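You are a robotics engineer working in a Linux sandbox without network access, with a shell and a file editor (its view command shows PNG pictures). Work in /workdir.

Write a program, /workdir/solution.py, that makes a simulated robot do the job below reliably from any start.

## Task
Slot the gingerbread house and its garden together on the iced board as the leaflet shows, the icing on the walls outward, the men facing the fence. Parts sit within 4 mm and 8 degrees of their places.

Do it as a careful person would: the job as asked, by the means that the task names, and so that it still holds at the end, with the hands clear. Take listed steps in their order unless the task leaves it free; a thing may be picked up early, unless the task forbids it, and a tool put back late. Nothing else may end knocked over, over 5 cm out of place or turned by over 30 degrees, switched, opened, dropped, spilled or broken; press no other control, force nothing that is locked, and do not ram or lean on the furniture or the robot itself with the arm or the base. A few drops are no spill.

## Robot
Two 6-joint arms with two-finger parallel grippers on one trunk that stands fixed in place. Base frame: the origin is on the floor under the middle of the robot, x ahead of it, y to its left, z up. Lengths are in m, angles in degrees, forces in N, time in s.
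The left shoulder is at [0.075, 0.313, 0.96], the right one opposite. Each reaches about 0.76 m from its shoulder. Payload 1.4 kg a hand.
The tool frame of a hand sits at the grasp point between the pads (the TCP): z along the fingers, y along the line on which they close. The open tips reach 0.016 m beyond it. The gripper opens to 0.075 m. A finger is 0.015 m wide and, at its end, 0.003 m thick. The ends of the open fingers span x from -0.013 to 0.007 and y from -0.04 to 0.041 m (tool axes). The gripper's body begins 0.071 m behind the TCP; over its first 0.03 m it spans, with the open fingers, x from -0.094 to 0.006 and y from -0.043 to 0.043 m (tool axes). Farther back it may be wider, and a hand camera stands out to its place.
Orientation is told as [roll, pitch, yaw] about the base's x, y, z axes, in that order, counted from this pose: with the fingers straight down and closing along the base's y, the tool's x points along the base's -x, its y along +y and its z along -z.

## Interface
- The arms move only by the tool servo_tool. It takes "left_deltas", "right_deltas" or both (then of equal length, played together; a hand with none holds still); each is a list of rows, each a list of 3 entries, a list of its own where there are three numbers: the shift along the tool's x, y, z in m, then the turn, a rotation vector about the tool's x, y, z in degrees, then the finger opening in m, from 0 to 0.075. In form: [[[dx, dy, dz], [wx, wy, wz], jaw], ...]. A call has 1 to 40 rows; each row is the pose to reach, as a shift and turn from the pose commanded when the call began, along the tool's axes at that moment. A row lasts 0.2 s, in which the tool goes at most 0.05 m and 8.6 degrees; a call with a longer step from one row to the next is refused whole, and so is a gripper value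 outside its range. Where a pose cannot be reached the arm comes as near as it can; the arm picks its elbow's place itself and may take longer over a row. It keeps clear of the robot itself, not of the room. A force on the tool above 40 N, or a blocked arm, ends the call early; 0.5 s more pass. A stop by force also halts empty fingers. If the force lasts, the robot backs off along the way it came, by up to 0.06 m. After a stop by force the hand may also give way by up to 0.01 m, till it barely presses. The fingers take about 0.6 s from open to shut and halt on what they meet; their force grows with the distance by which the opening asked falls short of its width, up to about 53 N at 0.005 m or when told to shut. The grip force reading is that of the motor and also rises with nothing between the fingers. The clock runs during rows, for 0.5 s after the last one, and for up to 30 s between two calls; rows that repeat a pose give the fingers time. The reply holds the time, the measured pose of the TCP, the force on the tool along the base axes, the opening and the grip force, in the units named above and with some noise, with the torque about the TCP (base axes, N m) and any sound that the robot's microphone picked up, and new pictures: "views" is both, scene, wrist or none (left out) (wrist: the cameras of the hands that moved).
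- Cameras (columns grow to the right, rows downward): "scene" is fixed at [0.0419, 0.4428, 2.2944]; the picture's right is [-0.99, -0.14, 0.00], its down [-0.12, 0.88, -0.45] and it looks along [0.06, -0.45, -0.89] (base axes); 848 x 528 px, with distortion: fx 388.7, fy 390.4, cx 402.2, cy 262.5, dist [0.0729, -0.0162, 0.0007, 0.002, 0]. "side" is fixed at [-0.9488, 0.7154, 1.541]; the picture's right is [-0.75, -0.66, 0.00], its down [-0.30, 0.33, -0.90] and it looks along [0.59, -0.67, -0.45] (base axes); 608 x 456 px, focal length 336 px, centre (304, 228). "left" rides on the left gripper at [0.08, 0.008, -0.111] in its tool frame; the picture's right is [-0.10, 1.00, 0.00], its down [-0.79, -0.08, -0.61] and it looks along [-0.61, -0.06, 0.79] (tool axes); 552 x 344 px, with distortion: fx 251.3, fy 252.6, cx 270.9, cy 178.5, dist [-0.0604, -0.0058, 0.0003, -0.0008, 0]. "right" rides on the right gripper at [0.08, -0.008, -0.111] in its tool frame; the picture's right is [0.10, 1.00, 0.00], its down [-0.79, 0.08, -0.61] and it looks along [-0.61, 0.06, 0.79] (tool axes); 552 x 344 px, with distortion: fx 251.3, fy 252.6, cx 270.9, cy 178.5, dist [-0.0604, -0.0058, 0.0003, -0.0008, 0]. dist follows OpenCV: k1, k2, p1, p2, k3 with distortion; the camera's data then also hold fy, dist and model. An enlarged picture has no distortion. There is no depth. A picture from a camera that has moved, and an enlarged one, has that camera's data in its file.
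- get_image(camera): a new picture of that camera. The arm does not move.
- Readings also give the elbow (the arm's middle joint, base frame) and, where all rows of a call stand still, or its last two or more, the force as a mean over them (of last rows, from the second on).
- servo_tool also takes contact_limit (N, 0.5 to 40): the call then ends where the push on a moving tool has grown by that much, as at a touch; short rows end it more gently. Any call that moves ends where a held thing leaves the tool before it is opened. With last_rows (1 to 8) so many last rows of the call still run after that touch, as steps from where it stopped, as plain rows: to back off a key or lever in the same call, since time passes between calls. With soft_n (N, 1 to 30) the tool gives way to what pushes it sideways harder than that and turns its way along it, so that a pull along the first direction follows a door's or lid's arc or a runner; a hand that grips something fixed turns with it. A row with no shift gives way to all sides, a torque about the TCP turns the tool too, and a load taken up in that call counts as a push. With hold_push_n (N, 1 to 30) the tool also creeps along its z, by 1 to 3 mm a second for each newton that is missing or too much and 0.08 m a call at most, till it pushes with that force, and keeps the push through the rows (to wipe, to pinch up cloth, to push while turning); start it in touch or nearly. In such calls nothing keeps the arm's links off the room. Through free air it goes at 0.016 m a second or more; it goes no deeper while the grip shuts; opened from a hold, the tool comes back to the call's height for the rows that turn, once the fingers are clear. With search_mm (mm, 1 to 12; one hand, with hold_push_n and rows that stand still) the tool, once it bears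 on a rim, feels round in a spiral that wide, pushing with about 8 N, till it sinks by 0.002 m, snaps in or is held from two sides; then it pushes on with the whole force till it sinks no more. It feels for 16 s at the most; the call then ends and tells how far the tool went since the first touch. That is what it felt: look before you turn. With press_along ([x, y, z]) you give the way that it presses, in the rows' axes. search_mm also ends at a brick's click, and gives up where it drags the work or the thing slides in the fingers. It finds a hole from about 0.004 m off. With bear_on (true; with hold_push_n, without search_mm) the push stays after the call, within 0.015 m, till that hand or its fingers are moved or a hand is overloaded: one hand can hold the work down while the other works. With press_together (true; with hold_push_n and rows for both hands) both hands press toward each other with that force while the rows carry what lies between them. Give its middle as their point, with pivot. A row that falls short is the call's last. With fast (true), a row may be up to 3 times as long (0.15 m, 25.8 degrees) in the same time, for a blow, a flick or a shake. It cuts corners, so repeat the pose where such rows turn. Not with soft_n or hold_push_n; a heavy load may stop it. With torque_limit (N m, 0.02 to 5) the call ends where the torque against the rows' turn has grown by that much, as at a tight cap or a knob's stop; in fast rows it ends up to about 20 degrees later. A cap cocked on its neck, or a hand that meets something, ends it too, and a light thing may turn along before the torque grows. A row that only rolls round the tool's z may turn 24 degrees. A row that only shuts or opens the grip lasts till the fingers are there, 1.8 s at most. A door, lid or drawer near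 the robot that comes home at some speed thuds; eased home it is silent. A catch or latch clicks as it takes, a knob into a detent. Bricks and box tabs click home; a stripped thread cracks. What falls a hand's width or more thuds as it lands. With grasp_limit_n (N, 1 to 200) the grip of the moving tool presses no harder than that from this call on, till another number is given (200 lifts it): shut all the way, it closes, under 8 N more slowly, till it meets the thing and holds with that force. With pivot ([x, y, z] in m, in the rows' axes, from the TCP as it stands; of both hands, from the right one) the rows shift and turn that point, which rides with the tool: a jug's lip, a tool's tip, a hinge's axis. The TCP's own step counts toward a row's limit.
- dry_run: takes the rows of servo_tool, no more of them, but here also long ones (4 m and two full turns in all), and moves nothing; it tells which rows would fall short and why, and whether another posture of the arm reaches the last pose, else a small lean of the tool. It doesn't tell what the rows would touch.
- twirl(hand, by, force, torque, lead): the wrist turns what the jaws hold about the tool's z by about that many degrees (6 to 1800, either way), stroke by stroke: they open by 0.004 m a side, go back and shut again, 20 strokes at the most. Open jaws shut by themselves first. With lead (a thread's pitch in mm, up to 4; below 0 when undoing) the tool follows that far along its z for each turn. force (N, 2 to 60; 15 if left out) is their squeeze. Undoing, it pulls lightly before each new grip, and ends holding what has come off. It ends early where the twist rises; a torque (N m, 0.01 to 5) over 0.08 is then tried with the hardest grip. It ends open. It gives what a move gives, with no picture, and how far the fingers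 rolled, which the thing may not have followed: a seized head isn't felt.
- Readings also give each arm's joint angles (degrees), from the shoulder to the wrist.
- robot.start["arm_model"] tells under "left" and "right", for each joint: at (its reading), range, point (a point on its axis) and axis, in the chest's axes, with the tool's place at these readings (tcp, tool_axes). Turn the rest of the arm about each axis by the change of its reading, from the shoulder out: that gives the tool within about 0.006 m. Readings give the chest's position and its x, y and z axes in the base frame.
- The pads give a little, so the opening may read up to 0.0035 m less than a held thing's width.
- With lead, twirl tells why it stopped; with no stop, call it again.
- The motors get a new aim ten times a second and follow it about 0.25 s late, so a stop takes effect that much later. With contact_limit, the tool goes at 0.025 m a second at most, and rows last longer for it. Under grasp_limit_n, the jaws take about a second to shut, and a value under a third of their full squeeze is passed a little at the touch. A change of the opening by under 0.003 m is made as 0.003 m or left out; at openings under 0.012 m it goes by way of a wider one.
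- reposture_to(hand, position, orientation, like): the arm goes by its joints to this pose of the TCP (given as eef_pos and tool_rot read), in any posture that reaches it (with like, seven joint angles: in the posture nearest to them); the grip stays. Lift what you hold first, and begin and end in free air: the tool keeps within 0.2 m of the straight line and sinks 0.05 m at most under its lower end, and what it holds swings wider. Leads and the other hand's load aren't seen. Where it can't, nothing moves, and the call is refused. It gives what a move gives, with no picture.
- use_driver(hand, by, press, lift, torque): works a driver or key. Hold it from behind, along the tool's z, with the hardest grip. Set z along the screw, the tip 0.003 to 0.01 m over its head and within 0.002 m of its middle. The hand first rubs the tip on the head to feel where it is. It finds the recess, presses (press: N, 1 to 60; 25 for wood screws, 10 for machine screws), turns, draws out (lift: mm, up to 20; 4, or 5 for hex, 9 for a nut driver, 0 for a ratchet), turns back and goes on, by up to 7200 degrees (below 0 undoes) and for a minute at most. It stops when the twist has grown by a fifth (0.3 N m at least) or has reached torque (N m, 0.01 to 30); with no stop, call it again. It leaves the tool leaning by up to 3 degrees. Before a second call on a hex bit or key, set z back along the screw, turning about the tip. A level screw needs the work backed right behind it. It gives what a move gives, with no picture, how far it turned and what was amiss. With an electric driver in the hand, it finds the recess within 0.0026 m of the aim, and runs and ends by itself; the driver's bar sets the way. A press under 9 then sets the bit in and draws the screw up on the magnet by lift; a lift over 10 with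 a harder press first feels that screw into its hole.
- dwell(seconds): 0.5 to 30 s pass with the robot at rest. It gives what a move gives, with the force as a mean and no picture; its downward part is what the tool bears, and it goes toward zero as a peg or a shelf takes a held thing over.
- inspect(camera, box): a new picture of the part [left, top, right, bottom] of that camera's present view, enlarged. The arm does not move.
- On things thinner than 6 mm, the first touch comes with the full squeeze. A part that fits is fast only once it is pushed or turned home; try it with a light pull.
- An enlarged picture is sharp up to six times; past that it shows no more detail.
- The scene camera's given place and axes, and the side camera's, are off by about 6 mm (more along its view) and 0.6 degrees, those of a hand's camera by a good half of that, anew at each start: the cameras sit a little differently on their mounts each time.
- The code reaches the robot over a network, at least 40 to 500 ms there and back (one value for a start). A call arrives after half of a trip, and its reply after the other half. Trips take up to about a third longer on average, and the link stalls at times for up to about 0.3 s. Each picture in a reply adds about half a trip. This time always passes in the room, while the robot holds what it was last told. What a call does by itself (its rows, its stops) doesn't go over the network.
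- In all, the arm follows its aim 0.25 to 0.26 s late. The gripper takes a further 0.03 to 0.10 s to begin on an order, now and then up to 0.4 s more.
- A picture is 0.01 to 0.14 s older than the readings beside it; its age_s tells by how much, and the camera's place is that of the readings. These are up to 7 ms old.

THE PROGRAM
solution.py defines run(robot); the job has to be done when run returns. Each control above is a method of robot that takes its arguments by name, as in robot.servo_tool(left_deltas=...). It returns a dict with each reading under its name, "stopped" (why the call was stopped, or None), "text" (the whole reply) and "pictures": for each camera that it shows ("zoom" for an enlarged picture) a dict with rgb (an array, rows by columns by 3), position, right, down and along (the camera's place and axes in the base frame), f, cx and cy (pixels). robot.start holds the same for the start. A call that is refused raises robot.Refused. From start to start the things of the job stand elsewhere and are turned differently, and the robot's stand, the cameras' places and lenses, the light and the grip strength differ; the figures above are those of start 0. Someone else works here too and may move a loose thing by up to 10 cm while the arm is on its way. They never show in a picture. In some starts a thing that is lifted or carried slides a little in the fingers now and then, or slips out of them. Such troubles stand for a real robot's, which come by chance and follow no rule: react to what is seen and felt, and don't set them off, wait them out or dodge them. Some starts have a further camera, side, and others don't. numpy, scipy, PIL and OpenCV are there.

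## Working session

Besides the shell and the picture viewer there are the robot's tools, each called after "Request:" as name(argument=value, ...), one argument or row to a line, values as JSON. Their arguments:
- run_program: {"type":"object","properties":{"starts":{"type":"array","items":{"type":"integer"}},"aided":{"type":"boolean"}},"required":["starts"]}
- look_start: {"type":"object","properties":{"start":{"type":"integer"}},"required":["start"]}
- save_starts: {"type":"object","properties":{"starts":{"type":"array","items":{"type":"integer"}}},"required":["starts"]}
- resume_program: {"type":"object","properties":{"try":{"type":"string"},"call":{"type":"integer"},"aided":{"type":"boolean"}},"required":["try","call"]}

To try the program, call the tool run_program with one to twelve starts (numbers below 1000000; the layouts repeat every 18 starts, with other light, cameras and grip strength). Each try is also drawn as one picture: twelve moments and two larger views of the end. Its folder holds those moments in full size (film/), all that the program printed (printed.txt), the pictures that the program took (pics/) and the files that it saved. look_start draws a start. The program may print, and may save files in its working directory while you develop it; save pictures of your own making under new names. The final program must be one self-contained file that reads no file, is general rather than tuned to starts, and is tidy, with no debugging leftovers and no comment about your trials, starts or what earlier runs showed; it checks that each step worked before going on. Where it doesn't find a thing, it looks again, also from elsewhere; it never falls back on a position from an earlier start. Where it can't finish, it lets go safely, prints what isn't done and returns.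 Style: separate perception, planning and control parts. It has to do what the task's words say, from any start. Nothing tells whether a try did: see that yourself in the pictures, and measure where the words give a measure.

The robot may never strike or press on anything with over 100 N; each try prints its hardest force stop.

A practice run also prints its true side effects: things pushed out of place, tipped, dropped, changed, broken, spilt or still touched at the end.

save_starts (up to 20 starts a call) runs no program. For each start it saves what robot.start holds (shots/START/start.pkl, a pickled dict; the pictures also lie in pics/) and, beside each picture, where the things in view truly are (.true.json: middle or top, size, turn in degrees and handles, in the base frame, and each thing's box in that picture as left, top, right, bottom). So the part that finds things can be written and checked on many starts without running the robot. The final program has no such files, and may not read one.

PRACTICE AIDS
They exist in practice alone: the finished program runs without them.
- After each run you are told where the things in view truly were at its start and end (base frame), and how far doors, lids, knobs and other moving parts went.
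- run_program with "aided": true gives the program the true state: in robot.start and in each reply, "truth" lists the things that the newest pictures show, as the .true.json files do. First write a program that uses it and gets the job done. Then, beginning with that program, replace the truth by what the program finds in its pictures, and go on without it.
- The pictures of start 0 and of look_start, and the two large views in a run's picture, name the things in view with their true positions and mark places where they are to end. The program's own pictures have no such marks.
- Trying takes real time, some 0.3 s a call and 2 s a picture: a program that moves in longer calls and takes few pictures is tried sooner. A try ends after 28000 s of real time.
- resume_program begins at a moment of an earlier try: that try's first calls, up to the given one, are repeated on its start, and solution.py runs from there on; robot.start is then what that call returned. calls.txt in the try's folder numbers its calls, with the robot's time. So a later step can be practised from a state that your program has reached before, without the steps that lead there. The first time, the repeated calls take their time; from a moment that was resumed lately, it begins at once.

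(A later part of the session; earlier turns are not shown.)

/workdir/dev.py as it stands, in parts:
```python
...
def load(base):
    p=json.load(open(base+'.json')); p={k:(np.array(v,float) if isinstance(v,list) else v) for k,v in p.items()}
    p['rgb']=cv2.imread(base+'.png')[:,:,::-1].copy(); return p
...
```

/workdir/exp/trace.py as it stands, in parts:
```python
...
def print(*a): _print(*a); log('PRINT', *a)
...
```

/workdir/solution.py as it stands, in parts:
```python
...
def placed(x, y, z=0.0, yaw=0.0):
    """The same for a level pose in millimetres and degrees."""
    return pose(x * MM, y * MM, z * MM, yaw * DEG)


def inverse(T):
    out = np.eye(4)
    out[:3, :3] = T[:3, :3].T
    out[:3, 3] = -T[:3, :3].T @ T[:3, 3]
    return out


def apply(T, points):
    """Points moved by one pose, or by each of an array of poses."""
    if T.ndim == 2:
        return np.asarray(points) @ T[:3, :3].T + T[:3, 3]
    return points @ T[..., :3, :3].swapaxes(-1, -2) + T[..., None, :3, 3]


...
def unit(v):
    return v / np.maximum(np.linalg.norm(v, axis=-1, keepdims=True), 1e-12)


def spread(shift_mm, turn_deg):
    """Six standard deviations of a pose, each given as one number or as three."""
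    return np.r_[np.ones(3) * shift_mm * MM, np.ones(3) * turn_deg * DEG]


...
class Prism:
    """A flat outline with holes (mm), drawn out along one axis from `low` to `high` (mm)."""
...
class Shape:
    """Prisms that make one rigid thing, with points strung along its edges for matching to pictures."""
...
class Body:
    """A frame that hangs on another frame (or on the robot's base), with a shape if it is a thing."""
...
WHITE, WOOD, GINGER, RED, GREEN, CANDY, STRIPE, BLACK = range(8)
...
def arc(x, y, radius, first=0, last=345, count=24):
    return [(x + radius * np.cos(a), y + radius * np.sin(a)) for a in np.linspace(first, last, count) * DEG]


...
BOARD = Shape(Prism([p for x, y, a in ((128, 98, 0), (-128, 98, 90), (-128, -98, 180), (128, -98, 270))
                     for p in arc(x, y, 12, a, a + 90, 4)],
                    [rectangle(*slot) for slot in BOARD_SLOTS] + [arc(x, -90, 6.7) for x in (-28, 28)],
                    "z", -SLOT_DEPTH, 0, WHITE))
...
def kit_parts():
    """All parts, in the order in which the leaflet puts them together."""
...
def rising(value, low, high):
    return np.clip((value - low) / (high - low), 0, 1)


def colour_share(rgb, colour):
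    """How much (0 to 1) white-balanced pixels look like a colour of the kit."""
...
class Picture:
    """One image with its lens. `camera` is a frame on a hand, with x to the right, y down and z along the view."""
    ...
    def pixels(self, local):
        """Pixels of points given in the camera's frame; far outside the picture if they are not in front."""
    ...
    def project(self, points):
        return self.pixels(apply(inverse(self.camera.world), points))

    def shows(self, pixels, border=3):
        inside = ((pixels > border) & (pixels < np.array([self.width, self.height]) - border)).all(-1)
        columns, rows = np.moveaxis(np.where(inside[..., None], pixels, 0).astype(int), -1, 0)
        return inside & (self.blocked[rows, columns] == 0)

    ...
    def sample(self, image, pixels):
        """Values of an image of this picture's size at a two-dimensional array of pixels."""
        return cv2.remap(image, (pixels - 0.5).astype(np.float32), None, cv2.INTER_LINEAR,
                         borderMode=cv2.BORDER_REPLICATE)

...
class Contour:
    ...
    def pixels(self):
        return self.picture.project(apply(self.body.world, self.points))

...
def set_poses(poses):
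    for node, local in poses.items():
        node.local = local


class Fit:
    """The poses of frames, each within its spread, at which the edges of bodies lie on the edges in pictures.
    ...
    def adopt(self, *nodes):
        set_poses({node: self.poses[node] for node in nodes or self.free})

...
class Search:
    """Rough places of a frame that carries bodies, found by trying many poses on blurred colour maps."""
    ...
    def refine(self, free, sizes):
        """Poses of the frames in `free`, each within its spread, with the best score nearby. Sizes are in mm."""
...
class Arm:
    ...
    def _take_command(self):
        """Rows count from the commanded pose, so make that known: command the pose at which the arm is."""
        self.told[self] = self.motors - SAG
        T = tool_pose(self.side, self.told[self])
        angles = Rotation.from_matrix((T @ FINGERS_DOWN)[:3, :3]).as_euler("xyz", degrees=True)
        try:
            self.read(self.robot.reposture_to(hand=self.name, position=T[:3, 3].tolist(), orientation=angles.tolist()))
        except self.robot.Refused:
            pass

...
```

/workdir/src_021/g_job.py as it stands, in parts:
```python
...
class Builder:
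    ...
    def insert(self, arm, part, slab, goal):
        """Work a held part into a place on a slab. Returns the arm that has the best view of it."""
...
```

```bash
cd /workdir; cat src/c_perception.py
```

```text
# ======================================================================================
# Perception
# ======================================================================================

def rising(value, low, high):
    return np.clip((value - low) / (high - low), 0, 1)


def colour_share(rgb, colour):
    """How much (0 to 1) white-balanced pixels look like a colour of the kit."""
    red, green, blue = (np.log(rgb[..., k] + 6) for k in range(3))
    warm, yellow = red - green, green - blue
    if colour == GINGER:
        return rising(warm, 0.3, 0.46) * rising(yellow, 0.15, 0.35)
    if colour == RED:
        return rising(warm, 0.5, 0.8) * rising(-yellow, -0.35, -0.15)
    if colour == STRIPE:
        return rising(warm - 2 * np.maximum(yellow, 0), 0.13, 0.33)
    if colour == GREEN:
        return rising(-warm, 0.05, 0.3) * rising(yellow, 0.0, 0.2)
    if colour == WOOD:
        return rising(-warm, -0.3, -0.2) * rising(yellow, 0.1, 0.2)
    if colour == BLACK:
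        return rising(-green, -np.log(110), -np.log(70)) * rising(-np.abs(red - blue), -0.5, -0.25)
    if colour == CANDY:
        return rising(-yellow, -0.24, -0.12) * rising(red, np.log(60), np.log(90)) * rising(warm, -0.2, -0.1)
    return rising(-np.abs(red - blue), -0.32, -0.18) * rising(green, np.log(80), np.log(120))


class Picture:
    """One image with its lens. `camera` is a frame on a hand, with x to the right, y down and z along the view."""

    def __init__(self, data, camera, balance=(1.0, 1.0, 1.0)):
        self.camera, self.left_out = camera, [camera.parent]
        self.rgb = np.asarray(data["rgb"], np.float32) * np.asarray(balance, np.float32)
        self.height, self.width = self.rgb.shape[:2]
        self.focal = np.array([data["f"], data.get("fy", data["f"])])
        self.centre = np.array([data["cx"], data["cy"]])
        self.dist = np.array(data.get("dist", np.zeros(5)))
        self.blocked = np.zeros((self.height, self.width), np.uint8)
        self._shares = {}

    @property
    def eye(self):
        return self.camera.world[:3, 3]

    def pixels(self, local):
        """Pixels of points given in the camera's frame; far outside the picture if they are not in front."""
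        flat = local[..., :2] / np.maximum(local[..., 2:], 1e-3)
        x, y = flat[..., 0], flat[..., 1]
        k1, k2, p1, p2, k3 = self.dist
        r = np.minimum(x * x + y * y, 2.5)
        gain = 1 + r * (k1 + r * (k2 + r * k3))
        bent = np.stack([x * gain + 2 * p1 * x * y + p2 * (r + 2 * x * x),
                         y * gain + 2 * p2 * x * y + p1 * (r + 2 * y * y)], -1)
        return np.where((r < 2.5)[..., None], self.centre + self.focal * bent, -1e4)

    def project(self, points):
        return self.pixels(apply(inverse(self.camera.world), points))

    def shows(self, pixels, border=3):
        inside = ((pixels > border) & (pixels < np.array([self.width, self.height]) - border)).all(-1)
        columns, rows = np.moveaxis(np.where(inside[..., None], pixels, 0).astype(int), -1, 0)
        return inside & (self.blocked[rows, columns] == 0)

    def hides(self, points, scene):
        return hidden(self.eye, points, [body for body in scene if body not in self.left_out])

    def block(self, hand, opening):
        """Leave out what the gripper's body hides and, if their opening is given, what the fingers hide."""
        front = FINGER_FRONT * MM
        outlines = [[(front, y * MM, z * MM) for y, z in ((-66, -59), (66, -59), (66, -100), (-66, -100))]]
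        for side, shape in FINGERS.items() if opening is not None else ():
            face, pad = (prism.starts for prism in shape.prisms)
            outlines += [[(front, y + side * opening / 2, z) for y, z in face],
                         [(x, side * opening / 2, z) for x, z in pad]]
        self.blocked = self._mask(apply(hand.world, outline) for outline in outlines)

    def _mask(self, outlines):
        """The pixels that lie in or just beside some outlines."""
        mask, width = np.zeros_like(self.blocked), 2 * int(self.focal[0] / 110) + 1
        for ring in outlines:
            pixels = self.project(np.linspace(ring, np.roll(ring, -1, 0), 6, axis=1).reshape(-1, 3))
            if (pixels[:, 0] > -1e4).any():
                cv2.fillPoly(mask, [pixels[pixels[:, 0] > -1e4].astype(np.int32)], 1)
        return cv2.dilate(mask, np.ones((width, width), np.uint8))

    def without(self, bodies):
        """The picture with all that these bodies cover left out."""
        rest = copy.copy(self)
        rest.blocked = self.blocked | self._mask(
            apply(body.world, np.insert(prism.rings[0], 2, level, axis=1) @ prism.axes)
            for body in bodies for prism in body.shape.prisms for level in np.arange(prism.low, prism.high, 3.4 * MM))
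        return rest

    def kept(self, frame, hands):
        """The picture for use after the hands have moved on: its camera stays where it is now in a frame."""
        still = copy.copy(self)
        still.camera, still.left_out = Body("camera", None, self.camera.world), hands
        still.camera.hang_on(frame)
        return still

    def sample(self, image, pixels):
        """Values of an image of this picture's size at a two-dimensional array of pixels."""
        return cv2.remap(image, (pixels - 0.5).astype(np.float32), None, cv2.INTER_LINEAR,
                         borderMode=cv2.BORDER_REPLICATE)

    def share(self, colour, blur=0.0):
        """A map of where a colour is; candy is where red and white are close together."""
        if (colour, blur) not in self._shares:
            if blur:
                image = cv2.GaussianBlur(self.share(colour), (0, 0), blur)
            elif colour == CANDY:
                red, white = (self.share(each, self.focal[0] / 90) for each in (STRIPE, WHITE))
                image = np.minimum(5 * red, 2.5 * white).clip(max=1)
            else:
                image = colour_share(self.rgb, colour).astype(np.float32)
            self._shares[colour, blur] = image
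        return self._shares[colour, blur]


class Contour:
    """The points of a body's edges that a picture should show, and the picture's edges found beside them.

    Distances in the picture count in `grain`s: a pixel, or half a millimetre on the body where that is more.
    """

    def __init__(self, picture, body, scene, spacing=4.0):
        self.picture, self.body = picture, body
        shape = body.shape
        to_camera = inverse(picture.camera.world) @ body.world
        eye = inverse(to_camera)[:3, 3]
        self.grain = max(1.0, 0.5 * MM * picture.focal[0] / max(np.linalg.norm(eye - shape.middle), 0.05))
        view = unit(eye - shape.points)
        facing = np.c_[dot(view, shape.first), dot(view, shape.second)]
        slab = np.isin(shape.colours, (WHITE, WOOD))
        outline = (facing[:, 0] > 0) != (facing[:, 1] > 0)
        crease = (facing > 0.12).all(1) & (dot(shape.first, shape.second) < 0.8) & (shape.colours != CANDY)
        wanted = np.where(slab, (shape.first[:, 2] > 0.9) & (outline | shape.in_hole), outline | crease)

        local = apply(to_camera, shape.points)
        pixels = picture.pixels(local)
        tangent = (picture.pixels(local + shape.along @ to_camera[:3, :3].T * 1e-4) - pixels) / 1e-4
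        scale = np.linalg.norm(tangent, axis=1) / self.grain
        off_corner = np.where(shape.pitch < 2 * shape.to_corner, 1.5, 0.5)
        wanted &= picture.shows(pixels) & (shape.to_corner * scale > off_corner)
        walked = np.cumsum(shape.pitch * scale * wanted / np.where(slab & ~shape.in_hole, 2, 1)) // spacing
        index = np.flatnonzero(wanted & (np.diff(walked, prepend=-1) > 0))

        outward = unit(shape.first[index] + shape.second[index])
        lifted = apply(body.world, shape.points[index] + outward * 0.3 * MM)
        index = index[~picture.hides(lifted, scene)]

        self.points, self.colours = shape.points[index], shape.colours[index]
        self.slab, self.crease = slab[index], (crease & ~slab)[index]
        self.normals = unit(tangent[index][:, ::-1] * [1, -1])
        outward = np.where(self.slab[:, None], shape.second[index], shape.first[index] + shape.second[index])
        beside = picture.pixels(local[index] + outward @ to_camera[:3, :3].T * 1e-4) - pixels[index]
        self.normals *= np.where(dot(beside, self.normals) < 0, -1, 1)[:, None]
        self.found = pixels[index]
        self.strength = np.zeros(len(index))
        self.plain = np.zeros(len(index), bool)

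    def pixels(self):
        return self.picture.project(apply(self.body.world, self.points))

    def misfit(self):
        """Grains by which each found edge lies outside its point."""
        return dot(self.found - self.pixels(), self.normals) / self.grain

    def match(self, reach):
        """Look along each point's normal, up to `reach` grains, for the edge that looks like it."""
        if not len(self.points):
            return
        picture, pixels, reach = self.picture, self.pixels(), round(reach * self.grain)
        offsets = np.arange(-reach - 3, reach + 3.1, 0.5)
        line = pixels[:, None] + self.normals[:, None] * offsets[:, None]
        side = self.normals[:, None, ::-1] * [1, -1]
        profile = sum(picture.sample(picture.rgb, line + side * k) for k in (-1, 0, 1)) / 3
        change = (profile[:, 4:-8] + profile[:, 5:-7] - profile[:, 7:-5] - profile[:, 8:-4]) / 2
        inner, outer = profile[:, 2:-10], profile[:, 10:-2]
        offsets = offsets[6:-6]
        size = np.where(self.slab[:, None], np.maximum(change.mean(2), 0), np.linalg.norm(change, axis=2) / 1.7)
        likeness = np.zeros_like(size)
        for colour in np.unique(self.colours):
            rows = self.colours == colour
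            inside, outside = colour_share(inner[rows], colour), colour_share(outer[rows], colour)
            likeness[rows] = np.where(self.slab[rows, None], 0.4 + 0.6 * inside,
                                      np.where(self.crease[rows, None], 0.6 * inside * outside,
                                               inside * (1 - 0.6 * outside)))
            self.plain[rows] = np.minimum(inside, outside).min(1) > 0.5
        level = np.maximum(inner, outer).mean(2) + 25
        score = likeness * np.tanh(size / level / 0.2) * np.exp(-0.5 * (offsets / reach) ** 2)
        peak = np.zeros(size.shape, bool)
        peak[:, 1:-1] = (size[:, 1:-1] > size[:, :-2]) & (size[:, 1:-1] >= size[:, 2:]) & (size[:, 1:-1] > 3)
        score = np.where(peak & picture.shows(line[:, 6:-6], 1), score, 0)
        rows, best = np.arange(len(score)), np.clip(score.argmax(1), 1, len(offsets) - 2)
        before, at, after = (size[rows, best + k] for k in (-1, 0, 1))
        fine = np.clip(0.5 * (before - after) / np.minimum(before - 2 * at + after, -1e-6), -0.5, 0.5)
        self.found = pixels + self.normals * (offsets[best] + 0.5 * fine)[:, None]
        self.strength = rising(score[rows, best], 0.04, 0.4)

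    def tally(self):
        """How many points of the outline lie on an edge of the right look, and how many should. A miss counts
        for less where the body's own colour lies on both sides; loose candy without stripes does not count."""
        hits = ((self.strength > 0.1) & (np.abs(self.misfit()) < 1.3))[~self.crease]
        wanted = np.where(self.plain[~self.crease] & ~hits, 0.4, 1).sum()
        if hits.any() and self.colours[0] == CANDY and self.body.seat is None:
            inside = self.pixels() - 2 * self.grain * self.normals
            hits = hits * rising(self.picture.sample(self.picture.share(STRIPE), inside[None]).mean(), 0.04, 0.15)
        return np.array([hits.sum(), wanted])


def hidden(eye, points, scene):
    """Whether some body of the scene lies between the eye and each point."""
    covered = np.zeros(len(points), bool)
    for body in scene if len(points) else ():
        back = inverse(body.world)
        local_eye, local = apply(back, eye), apply(back, points)
        for prism in body.shape.prisms:
            covered |= prism.hides(local_eye, local)
    return covered


def set_poses(poses):
    for node, local in poses.items():
        node.local = local


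class Fit:
    """The poses of frames, each within its spread, at which the edges of bodies lie on the edges in pictures.

    `free` maps each frame that may move to its six standard deviations, in its own axes. The frames are expected
    where they are, and the fit begins there, unless `expected` and `start` give other poses. They stay unmoved.
    """

    def __init__(self, pictures, bodies, free, scene, start=(), expected=(), reaches=(8, 5, 3, 2)):
        self.free, before = list(free), {node: node.local for node in free}
        self.expected = before | dict(expected)
        self.stiffness = np.concatenate([np.maximum(free[node], 1e-7) ** -2.0 for node in self.free])
        set_poses(dict(start))
        for number, reach in enumerate(reaches):
            if number % 2 == 0:
                self.contours = [Contour(picture, body, scene) for picture in pictures for body in bodies]
            for contour in self.contours:
                contour.match(reach)
            for _ in range(3):
                self._step(reach / 4)
        self.tallies = {body: sum(each.tally() for each in self.contours if each.body is body) for body in bodies}
        self.poses, self.score = {node: node.local for node in free}, self.quality()
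        set_poses(before)

    def adopt(self, *nodes):
        set_poses({node: self.poses[node] for node in nodes or self.free})

    def quality(self, *bodies):
        """The share of the outline of these bodies, or of all, that lies on edges; less if little of it shows."""
        hits, points = sum(self.tallies[body] for body in bodies or self.tallies)
        return hits / (points + 5)

    def _step(self, tolerance):
        strain = np.concatenate([gap(self.expected[node], node.local) for node in self.free])
        matrix, vector = np.diag(self.stiffness), -self.stiffness * strain
        for contour in self.contours:
            if len(contour.points):
                misfit, slopes = contour.misfit(), self._slopes(contour)
                weights = contour.strength / (1 + (misfit / tolerance) ** 2) ** 2 / (2 * tolerance) ** 2
                matrix += slopes.T @ (slopes * weights[:, None])
                vector += slopes.T @ (weights * misfit)
        self.covariance = np.linalg.inv(matrix)
        for node, step in zip(self.free, (self.covariance @ vector).reshape(-1, 6)):
            node.local = node.local @ from_step(step)

    def _slopes(self, contour):
        """Grains that each point moves along its normal for a unit step of each free frame."""
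        camera = contour.picture.camera
        points = apply(contour.body.world, contour.points)
        local = apply(inverse(camera.world), points)
        pull = contour.normals * contour.picture.focal / local[:, 2:] / contour.grain
        pull = np.c_[pull, -dot(pull, local[:, :2]) / local[:, 2]] @ camera.world[:3, :3].T
        slopes = np.zeros((len(points), 6 * len(self.free)))
        for k, node in enumerate(self.free):
            sign = int(contour.body.hangs_on(node)) - int(camera.hangs_on(node))
            if sign:
                T = node.world
                slopes[:, 6 * k:6 * k + 6] = sign * np.c_[pull @ T[:3, :3],
                                                          np.cross(points - T[:3, 3], pull) @ T[:3, :3]]
        return slopes


def best_of(fits):
    return max(fits, key=lambda fit: fit.score, default=None)


def steps_to_poses(steps):
    T = np.zeros((len(steps), 4, 4))
    T[:, :3, :3], T[:, :3, 3], T[:, 3, 3] = Rotation.from_rotvec(steps[:, 3:]).as_matrix(), steps[:, :3], 1
    return T


class Search:
    """Rough places of a frame that carries bodies, found by trying many poses on blurred colour maps."""

    def __init__(self, picture, root, bodies, scene, count=160):
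        self.picture, self.root = picture, root
        eye, rows = picture.eye, []
        for body in bodies:
            shape, T = body.shape, body.world
            view = unit(apply(inverse(T), eye) - shape.points)
            slab = np.isin(shape.colours, (WHITE, WOOD))
            outline = (dot(view, shape.first) > 0) != (dot(view, shape.second) > 0)
            index = np.flatnonzero(np.where(slab, shape.first[:, 2] > 0.9, outline))[::3]
            across = unit(np.cross(shape.along[index], view[index]))
            across *= np.sign(dot(across, shape.first[index] + shape.second[index]))[:, None]
            outward = np.where(slab[index, None], shape.second[index], across) @ T[:3, :3].T
            points = apply(T, shape.points[index])
            free = ~picture.hides(points + outward * 0.5 * MM, scene)
            rows.append(np.c_[points, outward, shape.colours[index]][free])
        rows = np.vstack(rows)
        rows = rows[np.linspace(0, len(rows) - 1, min(count, len(rows))).astype(int)]
        back = inverse(root.world)
        self.points, self.outward = apply(back, rows[:, :3]), rows[:, 3:6] @ back[:3, :3].T
        self.colours = rows[:, 6].astype(int)
        self.metres_per_pixel = np.linalg.norm(rows[:, :3] - eye, axis=1).mean() / picture.focal[0] if len(rows) else 1

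    def score(self, to_camera, size):
        """For each pose of the root in the camera's frame, the mean step in colour across the outline."""
        picture, total = self.picture, 0
        blur = round(size / self.metres_per_pixel * 1.4) / 2
        to_camera = to_camera.astype(np.float32)
        for colour in np.unique(self.colours):
            rows = self.colours == colour
            pair = np.vstack([self.points[rows] + k * size * self.outward[rows] for k in (-1, 1)]).astype(np.float32)
            pixels = picture.pixels(pair @ to_camera[:, :3, :3].transpose(0, 2, 1) + to_camera[:, None, :3, 3])
            inside, outside = np.split(picture.sample(picture.share(colour, blur), pixels), 2, axis=1)
            total = total + ((inside - outside) * np.logical_and(*np.split(picture.shows(pixels), 2, axis=1))).sum(1)
        return total / max(len(self.points), 1)

    def scan(self, reach, turns, size, keep):
        """The best few distinct (score, pose) of the root within `reach` of where it is, turned about z by `turns`."""
        offsets = np.arange(-reach, reach + 1e-6, size)
        x, y = (grid.ravel() for grid in np.meshgrid(offsets, offsets))
        steps = [np.c_[x, y, np.zeros((len(x), 3)), np.full(len(x), turn)] for turn in turns]
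        seen = inverse(self.picture.camera.world) @ self.root.world
        scores = np.concatenate([self.score(seen @ steps_to_poses(step), size) for step in steps])
        steps, best = np.vstack(steps), []
        while len(best) < keep and scores.max() > 0:
            step = steps[scores.argmax()]
            best.append((scores.max(), self.root.local @ from_step(step)))
            off = steps - step
            scores[(np.hypot(off[:, 0], off[:, 1]) < 3.1 * size) & (np.abs(wrap(off[:, 5])) < 25 * DEG)] = 0
        return best

    def refine(self, free, sizes):
        """Poses of the frames in `free`, each within its spread, with the best score nearby. Sizes are in mm."""
        nodes, scale = list(free), np.concatenate(list(free.values()))
        camera, random = self.picture.camera, np.random.default_rng(0)
        mean, cloud = np.zeros(len(scale)), np.eye(len(scale))
        for size in np.repeat(sizes, 3) * MM:
            trials = np.vstack([mean, mean + random.standard_normal((300, len(cloud))) @ cloud])
            root, eye = self.root.world, camera.world
            for node, steps in zip(nodes, np.split(trials * scale, len(nodes), axis=1)):
                change = node.world @ steps_to_poses(steps) @ inverse(node.world)
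                root = change @ root if self.root.hangs_on(node) else root
                eye = change @ eye if camera.hangs_on(node) else eye
            scores = self.score(np.linalg.inv(eye) @ root, size) - 0.002 * dot(trials, trials)
            elite = trials[np.argsort(-scores)[:25]]
            cloud = (elite - (0.6 * elite.mean(0) + 0.4 * mean)) * 1.1 / np.sqrt(len(elite))
            mean = elite.mean(0)
        return {node: node.local @ from_step(step) for node, step in zip(nodes, np.split(mean * scale, len(nodes)))}
```

```bash
cd /workdir && sed -n 1,176p src/b_kit.py; sed -n 200,275p src/b_kit.py
```

```text
# ======================================================================================
# The kit: shapes of its parts, and their places in the racks and on the board (mm)
# ======================================================================================
# A biscuit's frame: origin in the middle of its foot, x along it, z up, icing toward -y.
# The board's frame: origin in the middle of its top, x along it, the fence toward -y.
# A rack's frame: origin on its top under the gable, axes as those of the biscuits in it.

WHITE, WOOD, GINGER, RED, GREEN, CANDY, STRIPE, BLACK = range(8)
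THICK = 7.0
SLOT = 8.0
SLOT_DEPTH = 12.0
ROOF_PITCH = 40 * DEG
APEX = 125.0


def mirrored(half):
    return [*half, *((-x, y) for x, y in half[::-1] if x != 0)]


def rectangle(x, y, width, depth):
    return [(x + a * width / 2, y + b * depth / 2) for a, b in ((-1, -1), (1, -1), (1, 1), (-1, 1))]


def arc(x, y, radius, first=0, last=345, count=24):
    return [(x + radius * np.cos(a), y + radius * np.sin(a)) for a in np.linspace(first, last, count) * DEG]


def biscuit(half, holes=(), colour=GINGER):
    return Shape(Prism(mirrored(half), holes, "y", -THICK / 2, THICK / 2, colour))


def on_slope(down, out):
    """The point of a gable's outline that lies so far down from its apex and so far out from its slope."""
    cos, sin = np.cos(ROOF_PITCH), np.sin(ROOF_PITCH)
    return down * cos + out * sin, APEX - down * sin + out * cos


def gable(holes):
    peg = [on_slope(*p) for p in ((30.5, 0), (30.5, 7), (28, 10), (21, 10), (18.5, 7), (18.5, 0))]
    return biscuit([(55, 0), (56, 2), (56, 78), (44.2, 87.9), (44.2, 48), (35.8, 48), (35.8, 84), (34.5, 96),
                    *peg, (0, APEX)], holes)


def rack_shape(side, slots):
    holes = [arc(side * x, y, 6.7) if length is None else rectangle(side * x, y, length, SLOT)
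             for x, y, length in slots]
    return Shape(Prism(rectangle(side * 45, -110, 240, 280), holes, "z", -17, 0, WOOD))


DOOR_GABLE = gable([mirrored([(12, 12), *arc(0, 47, 12, 0, 90, 4)[:-1], (0, 59)])])
WINDOW_GABLE = gable([])
WALL = biscuit([(30.6, 0), (31.8, 4), (31.8, 36), (40.2, 36), (40.2, 4), (41.4, 0), (52, 0), (52, 72)])
DOOR = biscuit([(11.5, 0), (12.5, 2), *arc(0, 44.5, 12.5, 0, 90, 5)[:-1], (0, 57)], colour=RED)
SHORT_TREE = biscuit([(13, 0), (14, 2), (14, 20), (28, 20), (17.8, 42.6), (22.8, 42.6), (12, 68), (5.4, 68),
                      (4.2, 64), (4.2, 44)], colour=GREEN)
TALL_TREE = biscuit([(4.2, 32), (4.2, 4), (5.4, 0), (14, 0), (14, 8), (28, 8), (17.8, 30.6), (22.8, 30.6),
                     (12.5, 54.6), (17, 54.6), (0, 86)], colour=GREEN)
MAN = biscuit([(15, 0), (16, 2), (16, 15), (15, 16), (9.2, 42), *arc(18.5, 48.2, 6.2, -90, 90, 5), (5.5, 54.4),
               *arc(0, 66, 11.8, -50, 90, 7)[:-1], (0, 77.8)], [[(-3, 15), (3, 15), (0, 27)]])
FENCE = biscuit([(37, 0), (38, 2), (38, 36), (28.5, 46), (19, 36), (9.5, 46), (0, 36)])
POST = Shape(Prism(arc(0, 0, 6), [], "z", 0, 60, CANDY))
RIDGE_STICK = Shape(Prism(arc(0, 0, 6), [], "x", -50, 50, CANDY))
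# A roof's frame: origin in the middle of its underside, x toward the eave, y along the ridge.
ROOF_HOLE, KNOB = -20.0, -5.0
ROOF = Shape(Prism(rectangle(0, 0, 86, 112), [rectangle(ROOF_HOLE, y, 14.3, 9.2) for y in (-36, 36)], "z", 0, THICK,
                   GINGER),
             Prism(arc(KNOB, 0, 10), [], "z", THICK, 20, RED), Prism(arc(KNOB, 0, 8), [], "z", 20, 23, RED))

BOARD_SLOTS = [(0, 76, 113.4, SLOT), (0, 4, 113.4, SLOT), (19, -17, SLOT, 26.2), (-108, 35, 29.2, SLOT),
               (108, 20, 33.2, SLOT), (-70, -45, 33.2, SLOT), (-88, -90, 77.4, SLOT), (88, -90, 77.4, SLOT)]
BOARD = Shape(Prism([p for x, y, a in ((128, 98, 0), (-128, 98, 90), (-128, -98, 180), (128, -98, 270))
                     for p in arc(x, y, 12, a, a + 90, 4)],
                    [rectangle(*slot) for slot in BOARD_SLOTS] + [arc(x, -90, 6.7) for x in (-28, 28)],
                    "z", -SLOT_DEPTH, 0, WHITE))
RACK_SLOTS = [(0, 0, 114), (0, -60, 106), (115, -60, 33.2), (-15, -115, 78), (135, -115, None), (115, 0, 29.5)]
RACKS = {"left": rack_shape(1, RACK_SLOTS + [(70, -115, 26.5)]), "right": rack_shape(-1, RACK_SLOTS)}
# The room that the fingers leave to the rails of the ridge stick's cradle, on the right rack.
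CRADLE = Shape(Prism(rectangle(-115, -195, 21, 56), [], "z", -17, 7, WOOD), spacing=10)


# Where the fingers can pinch a slab to slide it: x, y, the width between them, and how high their tips are.
BOARD_HANDLES = [(0, 40, 64, -9), (-40, 40, 64, -9), (40, 40, 64, -9), (-70, -67.5, 37, -9), (-70, -102, 16, -9),
                 (70, -102, 16, -9)]
RACK_HANDLES = [(5, -115, THICK, 8), (30, -30, 52, -9), (5, -87.5, 47, -9)]


class Slab(Body):
    """The board or a rack: it lies loose on the table, its top `height` above it."""

    def __init__(self, name, shape, height, handles):
        super().__init__(name, shape)
        self.height, self.handles = height * MM, np.array(handles) * MM
        self.found, self.lay_at = False, None

    def outside(self, points, poses=None):
        """How far points are outside its outline, seen from above: where it lies, or at each of some poses."""
        local = apply(np.linalg.inv(self.world if poses is None else poses), points)[..., :2]
        return np.maximum(self.shape.box[0, :2] - local, local - self.shape.box[1, :2]).max(-1)


class Slant:
    """A way into an opening: one corner of the foot goes first, set back from its place, and is then slid up to
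    one side of the opening after another. Each slide is given by its heading, the corner's distance from the
    part's middle that way, the setback, and the angle by which the part leans that way."""

    def __init__(self, *slides):
        heading, reach, setback, lean = np.array(slides, float).reshape(-1, 4).T[..., None]
        self.ways = np.c_[np.cos(heading * DEG), np.sin(heading * DEG), 0 * heading]
        self.corner, self.setbacks = (self.ways * reach * MM).sum(0), self.ways * setback * MM
        self.turn = (np.cross(UP, self.ways) * lean * DEG).sum(0)


def corners_first(foot):
    """The four slants of a small biscuit with a foot of this half width."""
    tip = np.arctan(1.75 / foot) / DEG + 1
    return [Slant((across, THICK / 2, 3.5, 8), (along, foot, 2.5, tip)) for across in (90, 270) for along in (0, 180)]


EDGES_FIRST = [Slant((across, THICK / 2, 3.5, 8)) for across in (90, 270)]


class Pinch:
    """A way to hold a part (mm, degrees).

    spots: where (x, z) the fingers may take it; width and squeeze: what is then between them, and with what force.
    side: the roll and pitch from the part's z to the line along which the hand comes. headings, tilt: its turns
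    about that line, and its greatest lean. spares: by how much more the fingers open, best first. They keep `room`
    from other things; below 0 they may graze what the part lies on. slip: how the part may shift in them.
    tips: if given, their very ends take the spot, and reach so far past it; they feel `dip` farther for the floor.
    """

    def __init__(self, shape, spots, width=THICK, squeeze=18, side=(0, 0), headings=(0, 180), tilt=55,
                 spares=(24, 16, 9), room=1, slip=((5, 0.7, 5), (1, 6, 1.5)), tips=None, dip=0):
        self.width, self.squeeze, self.room, self.dip = width * MM, squeeze, room * MM, dip * MM
        self.openings, self.slip, self.thin = np.add(width, spares) * MM, spread(*slip), width == THICK
        frame, grips, costs = pose(roll=side[0] * DEG, pitch=side[1] * DEG), [], []
        self.way = frame[:3, 2]
        for x, z in spots:
            for heading in headings:
                for lean in range(-tilt, tilt + 1, 5):
                    spot = placed(x, 0, z) @ frame
                    grip = pose(yaw=heading * DEG) @ pose(pitch=lean * DEG) @ FINGERS_DOWN
                    if tips is not None:
                        grip, fingers = grip @ pose(z=-0.011), gripper_points(self.openings[-1])
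                        grip[2, 3] -= apply(grip, fingers)[:, 2].min() + tips * MM
                        if shape.distance(apply(spot @ grip, fingers)).min() < 0:
                            continue
                    grips.append(spot @ grip)
                    costs.append(0.12 * abs(lean) + 0.08 * max(abs(x) - abs(spots[0][0]), 0))
        self.grips, self.costs = np.array(grips), np.array(costs)
        self.clear = self.way * ((shape.points @ self.way).max() - (self.grips[:, :3, 3] @ self.way).min() + 0.022)


def by_edges(shape, width, *spots, across=0, spares=(16, 9), tips=5.5):
    """The pinches by which a part is picked up when it lies flat, on its front or on its back. They span much of it,
    as a narrow pinch would squash it out of shape."""
    slip = (4, 1.5, 4), (6, 8, 4)
    return [Pinch(shape, spots, width, 14, (roll, across), (90, 270), 40, spares, -3, slip, tips, 1.5)
            for roll in (90, -90)]


def by_faces(shape):
    """The pinches of a biscuit by its faces from all round it, beginning at its foot."""
    inside = box_points(*shape.box * [1, 0, 1], 1.5 * MM)
    inside, pinches = inside[shape.distance(inside) < -0.0033] / MM, []
    for pitch in (180, 135, -135, 90, -90, 45, -45):
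        depth = inside @ pose(pitch=pitch * DEG)[:3, 2]
        rim = inside[depth > depth.max() - 1][:, ::2]
        shares = np.array([0.5, 0.15, 0.85] if np.ptp(rim, axis=0).max() > 16 else [0.5])
        pinches.append(Pinch(shape, rim[(shares * len(rim)).astype(int)], side=(0, pitch), tilt=45))
    return pinches


class Kind:
        self.one_sided = len(turns) == 1 and shape is not ROOF
        self.stances = [self._lying(*stance) for stance in stances]
        level = ((0, 0), (90, 0), (-90, 0), (0, 90), (0, -90)) if edges else ((0, 0),)
        self.resting = [self._lying(*stance) for stance in level]

    def _lying(self, roll, pitch):
        """The part's pose when it lies at these angles with its middle over the origin of a level frame."""
        T = pose(pitch=pitch * DEG, roll=roll * DEG)
        return shifted(T, -np.r_[apply(T, self.shape.middle)[:2], apply(T, self.shape.points)[:, 2].min()])

    def leanings(self):
        """The poses, from its seat, in which it may be left when it has tipped, or the parts under it have."""
        if self.ridge is not None:
            return [pose(*self.ridge * shift * MM) for shift in (-4.5, 4.5, -9, 9, -13.5, 13.5)]
        return [pose(z=0.006, roll=side * lean) @ pose(z=-0.006) for lean in self.leans for side in (-1, 1)]

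    def hangings(self):
        """The poses, from its seat, in which it may be left too high: all of it, or either end."""
        depth, size = min(self.entry, SLOT_DEPTH * MM), np.ptp(self.shape.box, axis=0)[:2]
        tip = np.eye(3)[1 - size.argmax()] * min(depth / size.max(), 8 * DEG)
        ends = (0,) if self.shape is POST else (0, -1, 1)
        return [pose(z=depth), *(from_step(np.r_[UP * depth / 2, end * tip]) for end in ends)]


class Part(Body):
    """A piece of the kit. `home` is its place in its hand's rack and `goal` its place on the board, where it may
    rest on other parts and lie over still others. `seat` is the place in which it now sits, if any. It is `checked`
    if it has been seen to sit well on the board since it was last touched."""

    def __init__(self, name, kind, hand, home, goal, rests_on=(), lies_over=()):
        super().__init__(name, kind.shape)
        self.kind, self.hand, self.goal = kind, hand, goal
        self.rests_on, self.covers = rests_on, [*rests_on, *lies_over]
        self.lies, self.candy = self.shape in (ROOF, RIDGE_STICK), self.shape in (POST, RIDGE_STICK)
        self.home = placed(SIDES[hand] * home[0], *home[1:])
        self.found, self.checked, self.lost_at = False, False, None
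        self.seat = None if self.lies else self.home

    @property
    def fitted(self):
        return self.seat is not None and self.parent.shape is BOARD

    @property
    def middle(self):
        return apply(self.world, self.shape.middle)

    def follows(self):
        """The shift by which the parts that it rests on have taken its goal along."""
        point = apply(self.goal, self.kind.joint)
        moves = [apply(each.local @ inverse(each.seat), point) - point for each in self.rests_on if each.fitted]
        return np.mean(moves or [0 * point], axis=0) * [1, 1, 0]

    def misplacement(self):
        """How far its middle is from that of its seat, and the turn between them, in the seat's axes."""
        off, middle = inverse(self.seat) @ self.local, self.shape.middle
        return apply(off, middle) - middle, to_step(off)[3:]

    def is_down(self):
        shift, turn = self.misplacement()
        loose = np.eye(3)[1] if self.kind.ridge is None else self.kind.ridge
        aside = np.linalg.norm((shift * (1 - 0.7 * loose))[:2])
        return abs(shift[2]) < 0.003 and aside < 0.005 and abs(turn[1]) < 6 * DEG

    def is_plugged(self):
        """Whether it is a tight fit that stands in its hole: it can be pressed home, but a pull may lift the board."""
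        return bool(self.kind.presses) and np.linalg.norm((inverse(self.seat) @ self.local)[:2, 3]) < 0.002

    def sits(self):
        shift, turn = self.misplacement()
        return np.linalg.norm(shift) < 0.003 and np.linalg.norm(turn) < 6 * DEG and abs(turn[0]) < self.kind.upright


def kit_kinds():
    """Each kind of part, by its shape."""
    either_way, any_way, (x_axis, y_axis, _) = (0, 180), range(0, 360, 15), np.eye(3)
    kinds = [
```

```bash
cd /workdir && grep -n "^class Body" -A32 src/a_geometry.py; grep -n "^def spread" -A4 src/a_geometry.py; sed -n 440,565p src/g_job.py
```

```text
210:class Body:
211-    """A frame that hangs on another frame (or on the robot's base), with a shape if it is a thing."""
212-
213-    seat = None
214-
215-    def __init__(self, name, shape=None, local=None, parent=None):
216-        self.name, self.shape, self.parent = name, shape, parent
217-        self.local = np.eye(4) if local is None else local
218-
219-    @property
220-    def world(self):
221-        return self.local if self.parent is None else self.parent.world @ self.local
222-
223-    def hangs_on(self, other):
224-        return self is other or (self.parent is not None and self.parent.hangs_on(other))
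225-
226-    def hang_on(self, parent):
227-        """Change the parent without moving."""
228-        world = self.world
229-        self.parent, self.local = parent, world if parent is None else inverse(parent.world) @ world
92:def spread(shift_mm, turn_deg):
93-    """Six standard deviations of a pose, each given as one number or as three."""
94-    return np.r_[np.ones(3) * shift_mm * MM, np.ones(3) * turn_deg * DEG]
95-
96-

    # ---- checking ----

    def examine(self, part):
        """Look how a part sits in its seat, from up to three sides. Returns how well it is seen there."""
        eyes, arm, seen = self.eyes, self.planner.free_arms(part.hand)[0], []

        def settled():
            if eyes.track(arm, part.parent):
                seen.append((eyes.examine(arm, part), part.local))
            return bool(seen) and (seen[-1][0] > LIKELY and part.sits() or len(seen) > 1 and highest(seen)[0] > LIKELY)
        self.look_for(arm, apply(part.world, part.shape.sparse[::3]), 0.24, settled, 3,
                      along=part.world[:3, 2 if part.lies else 1], backdrop=part.parent)
        if not seen:
            self.find_slab(arm, part.parent)
            raise Setback(f"the {part.parent.name} was out of sight")
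        score, part.local = highest(seen)
        return score

    def straighten(self, part):
        """Bring a part that leans or has shifted in its seat back there. A biscuit is just nudged, not pinched:
        farther than last time if it has fallen back since, and less far if it has tipped over to the other side."""
        board, seat, shift = self.world.board, part.seat, part.misplacement()[0]
        self.grasp(part, self.planner.direct_grip(part, board.world @ seat[None]), not part.kind.pinch.thin)
        before, past = self.nudges.get(part, (0 * shift, OVERSHOOT))
        past = np.clip(past + np.sign(shift @ before) * MM, 0, 0.005)
        self.nudges[part] = shift, past
        seating = Seating(self.world.holder(part), part, board, seat)
        if part.kind.presses:
            seating.press_home()
        self.let_go(seating, past)

    def confirm(self, arm):
        """Check the pending parts on the board of which the arm's latest picture leaves no doubt."""
        for part in self.world.pending():
            part.checked = part.fitted and self.eyes.confirm(arm, part)

    def review(self):
        """Look once more at all parts that later work may have disturbed, to check them."""
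        world, eyes, board = self.world, self.eyes, self.world.board
        for part in world.parts:
            part.checked = False
        for arm in self.arms.values():
            points = [apply(part.world, part.shape.sparse[::12]) for part in world.pending()]
            if points and self.look_for(arm, np.vstack(points), 0.3, lambda: eyes.locate(arm, board), 2,
                                        backdrop=board):
                self.confirm(arm)

    # ---- the whole ----

    def put_in(self, part):
        """Put a part in its place on the board. A grip that has not done it in several attempts is made anew."""
        world = self.world
        self.uncover(part)
        if world.holder(part) is not None and self.attempts[part] > 4:
            self.stow(part)
        for slab in (world.racks[part.hand], world.board) if world.holder(part) is None else ():
            self.persist(slab.name, lambda: self.arrange(slab, 0.04), 2)
        if not any(self.planner.can_place(arm, part, world.goals(part)) for arm in self.arms.values()):
            self.arrange(world.board, 0.01)
            raise Setback("no hand reaches its place")
        watcher = self.carry(part, world.board, part.goal)
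        if watcher is not None and self.eyes.locate(watcher, world.board):
            self.confirm(watcher)

    def advance(self, part):
        """Do the next thing that a part needs: put it in, look at it, and take it out again or set it straight."""
        world = self.world
        if not part.found:
            self.find(part)
        if not part.fitted:
            self.put_in(part)
        if part.checked:
            return
        if self.examine(part) < (LIKELY if part.lies or part.candy else DOUBTFUL):
            world.lose(part)
            raise Setback("it is not in its place")
        if not (part.is_down() or part.is_plugged()):
            self.uncover(part)
            self.empty_hands()
            self.pick_up(part, world.goals(part))
            raise Setback("it is not down in its place")
        part.checked = part.sits()
        if not part.checked and not set(part.rests_on) & set(self.due()):
            self.straighten(part)

    def due(self):
        """The pending parts, but for those that are in their places and will not sit any better."""
        return [part for part in self.world.pending() if not part.fitted or self.setbacks[part] < PATIENCE]

    def work_through(self):
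        """Work on the first part that is due, till none is. Returns False if one of them cannot be put in."""
        self.setbacks.clear()
        while self.due():
            part = self.due()[0]
            if self.setbacks[part] >= PATIENCE:
                return False
            self.persist(part.name, lambda: self.advance(part), 1)
            self.setbacks[part] += 0 if part.checked else 1 if part.found else 2
        return True

    def build(self):
        """Do the job. Returns the parts that are not known to sit in their places."""
        world = self.world
        self.first_look()
        if self.persist("survey", self.survey, 3):
            for slab in world.slabs[::-1]:
                self.persist(slab.name, lambda: self.arrange(slab), 5)
            reviews = 0
            while self.work_through() and world.disturbed and reviews < REVIEWS:
                world.disturbed, reviews = False, reviews + 1
                self.persist("review", self.review, 3)
        return world.pending()

    def tidy_up(self):
        """Let go of everything, slide the racks back and take the hands away."""
        self.persist("hands", self.empty_hands, 2)
        for rack in self.world.racks.values():
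            if rack.lay_at is not None:
                self.persist(rack.name, lambda: self.restore(rack), 5)
        for arm in self.arms.values():
            self.persist(arm.name + " arm", lambda: self.park(arm), 2)


def run(robot):
    builder = Builder(robot)
```

```bash
cd /workdir && cat > exp/stick.py <<'E'
"ends of the ridge stick against the roofs, from the last pictures of tries. stdin: start: bx by yaw"
import glob,json,cv2,numpy as np,sys
sys.path.insert(0,'/workdir')
from solution import *
num=lambda f:int(f.split('/')[-1].split('_')[0])
FRONT=Shape(Prism(arc(0,0,6),[],'x',-52,150,CANDY)); BACK=Shape(Prism(arc(0,0,6),[],'x',-150,52,CANDY))
ims=[]
for l in sys.stdin:
    s,v=l.split(':'); v=np.array(v.split(),float); x,y,a=v[:3]
    board=Body('board',BOARD,placed(x,y,764,a)); parts=kit_parts()[:8]
    for p in parts: p.parent,p.local,p.seat=board,p.goal,p.goal
    roofs,stick=parts[5:7],parts[7]; scene=[board,*parts]
    P=apply(stick.world,np.array([[-.062,0,0],[0,0,0],[.062,0,0]]))
    fs=sorted(glob.glob('runs/%s_start%s/pics/*zoom.png'%(sys.argv[1],s)),key=num); last=num(fs[-1]); out=[]
    for f in fs[::-1]:
        if last-num(f)>300 or len(out)>=5: break
        c=json.load(open(f[:-3]+'json')); c['rgb']=cv2.imread(f)[...,::-1]
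        T=np.eye(4); T[:3,:3]=Rotation.from_matrix(np.array([c['right'],c['down'],c['along']]).T).as_matrix(); T[:3,3]=c['position']
        cam=Body('camera',None,T); pic=Picture(c,cam)
        uv=pic.project(P); d=unit(P[1]-pic.eye)
        if not pic.shows(uv,0).all() or np.linalg.norm(uv[0]-uv[2])<130 or d[2]>-.6: continue
        w=pic.rgb.reshape(-1,3); w=w[(w.max(1)<250)]; w=w[w.min(1)>np.percentile(w.min(1),97)].mean(0); pic=Picture(c,cam,w.mean()/w)
        free={cam:spread(6,3)}
        set_poses(Search(pic,board,[board,*parts],scene).refine(free,(8,4,2)))
        fit=Fit([pic],roofs,{cam:spread(8,2),roofs[0]:spread(.7,.5),roofs[1]:spread(.7,.5)},scene)
        if fit.score<.55: continue
        fit.adopt(); mid=np.mean([r.local[1,3] for r in roofs])*1e3-40
        f2=Fit([pic],[stick],{stick:spread((0,1,.3),(0,.1,1))},scene); f2.adopt()
        eye=apply(inverse(stick.world),pic.eye); n=unit(eye*[0,1,1]); ends=[]
        for sg in(-1,1):
            # the silhouette at an end: the far rim if the end face shows, else the near rim
            shown=sg*eye[0]>.052; t=np.arange(42,62,.1)*sg
            Q=t[:,None]*[1e-3,0,0]+n*.0053*(-1 if shown else 1)
            px=pic.project(apply(stick.world,Q)); rgb=pic.sample(pic.rgb,px[None])[0]
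            m=colour_share(rgb,CANDY)*np.maximum(colour_share(rgb,RED),rising(rgb[:,2],70,110))
            k=np.argmax(np.cumsum(m-.5)); ends.append((t[k],px[k],m[:k+1].mean()-m[k:k+25].mean()))
        if min(e[2] for e in ends)<.5: continue
        out.append((ends[0][0]-mid,ends[1][0]-mid,num(f),fit.score))
        if len(out)==1:
            i=cv2.imread(f); uv=pic.project(P); d=uv[2]-uv[0]; m=(uv[0]+uv[2])/2
            M=cv2.getRotationMatrix2D(tuple(map(float,m)),np.degrees(np.arctan2(d[1],d[0])),440/np.linalg.norm(d)); M[:,2]+=(240,100)-m
            i=cv2.warpAffine(i,M,(480,200),flags=cv2.INTER_CUBIC)
            for cc in fit.contours:
                for p in cc.pixels(): cv2.circle(i,tuple(int(round(z)) for z in M@[*(p-.5),1]),0,(255,255,0))
            for e in ends: cv2.circle(i,tuple(int(round(z)) for z in M@[*(e[1]-.5),1]),2,(0,255,0),-1)
            cv2.putText(i,'%s %d'%(s,num(f)),(4,16),0,.5,(0,255,255),1); ims.append(i)
    print(s,' | '.join('%d: mid %+.1f len %.1f'%(n,(a+b)/2,b-a) for a,b,n,q in out),flush=True)
while len(ims)%3: ims.append(ims[0]*0)
cv2.imwrite('v/a.png',np.vstack([np.hstack(ims[r:r+3]) for r in range(0,len(ims),3)]))
E
cat > exp/b044.txt <<'E'
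722: 367 -2 -73
724: 363 18 -75
726: 380 -46 -68
727: 370 -33 -74
728: 359 26 -74
731: 374 -17 -72
732: 377 -21 -71
733: 358 -92 -69
734: 369 -25 -75
735: 368 32 -69
736: 371 41 -72
737: 356 -21 -73
E
time python exp/stick.py 044 < exp/b044.txt
```

```text
722 832: mid -2.4 len 104.3 | 831: mid -5.6 len 111.2 | 830: mid -5.7 len 111.1
724 909: mid -1.9 len 105.0 | 896: mid -1.5 len 104.1 | 894: mid -1.2 len 104.3
726 1021: mid -2.7 len 103.9 | 1007: mid -2.6 len 104.1 | 1006: mid -2.6 len 104.2 | 1005: mid -2.6 len 104.2
727 976: mid +0.7 len 104.2
728 1222: mid -3.7 len 104.9 | 1221: mid -3.8 len 104.9 | 1181: mid -3.4 len 104.5 | 963: mid -0.8 len 105.2 | 962: mid -0.8 len 105.2
731 875: mid -2.2 len 103.8
732 819: mid -4.3 len 104.2 | 818: mid -4.3 len 104.5 | 817: mid -4.4 len 104.2
733 865: mid -0.7 len 104.2 | 864: mid -0.6 len 104.1 | 863: mid -0.5 len 104.2
734 804: mid -0.6 len 103.6 | 803: mid -0.6 len 103.8
735 922: mid +1.4 len 103.6 | 908: mid +4.9 len 110.5 | 907: mid +4.9 len 110.4
736 840: mid +2.4 len 103.6 | 827: mid +2.4 len 104.0 | 826: mid +2.4 len 104.1 | 825: mid +2.4 len 104.1
737 872: mid +0.2 len 104.2 | 871: mid +0.5 len 104.4 | 870: mid +0.5 len 104.4
real	0m51.871s
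user	0m51.643s
sys	0m0.216s
```

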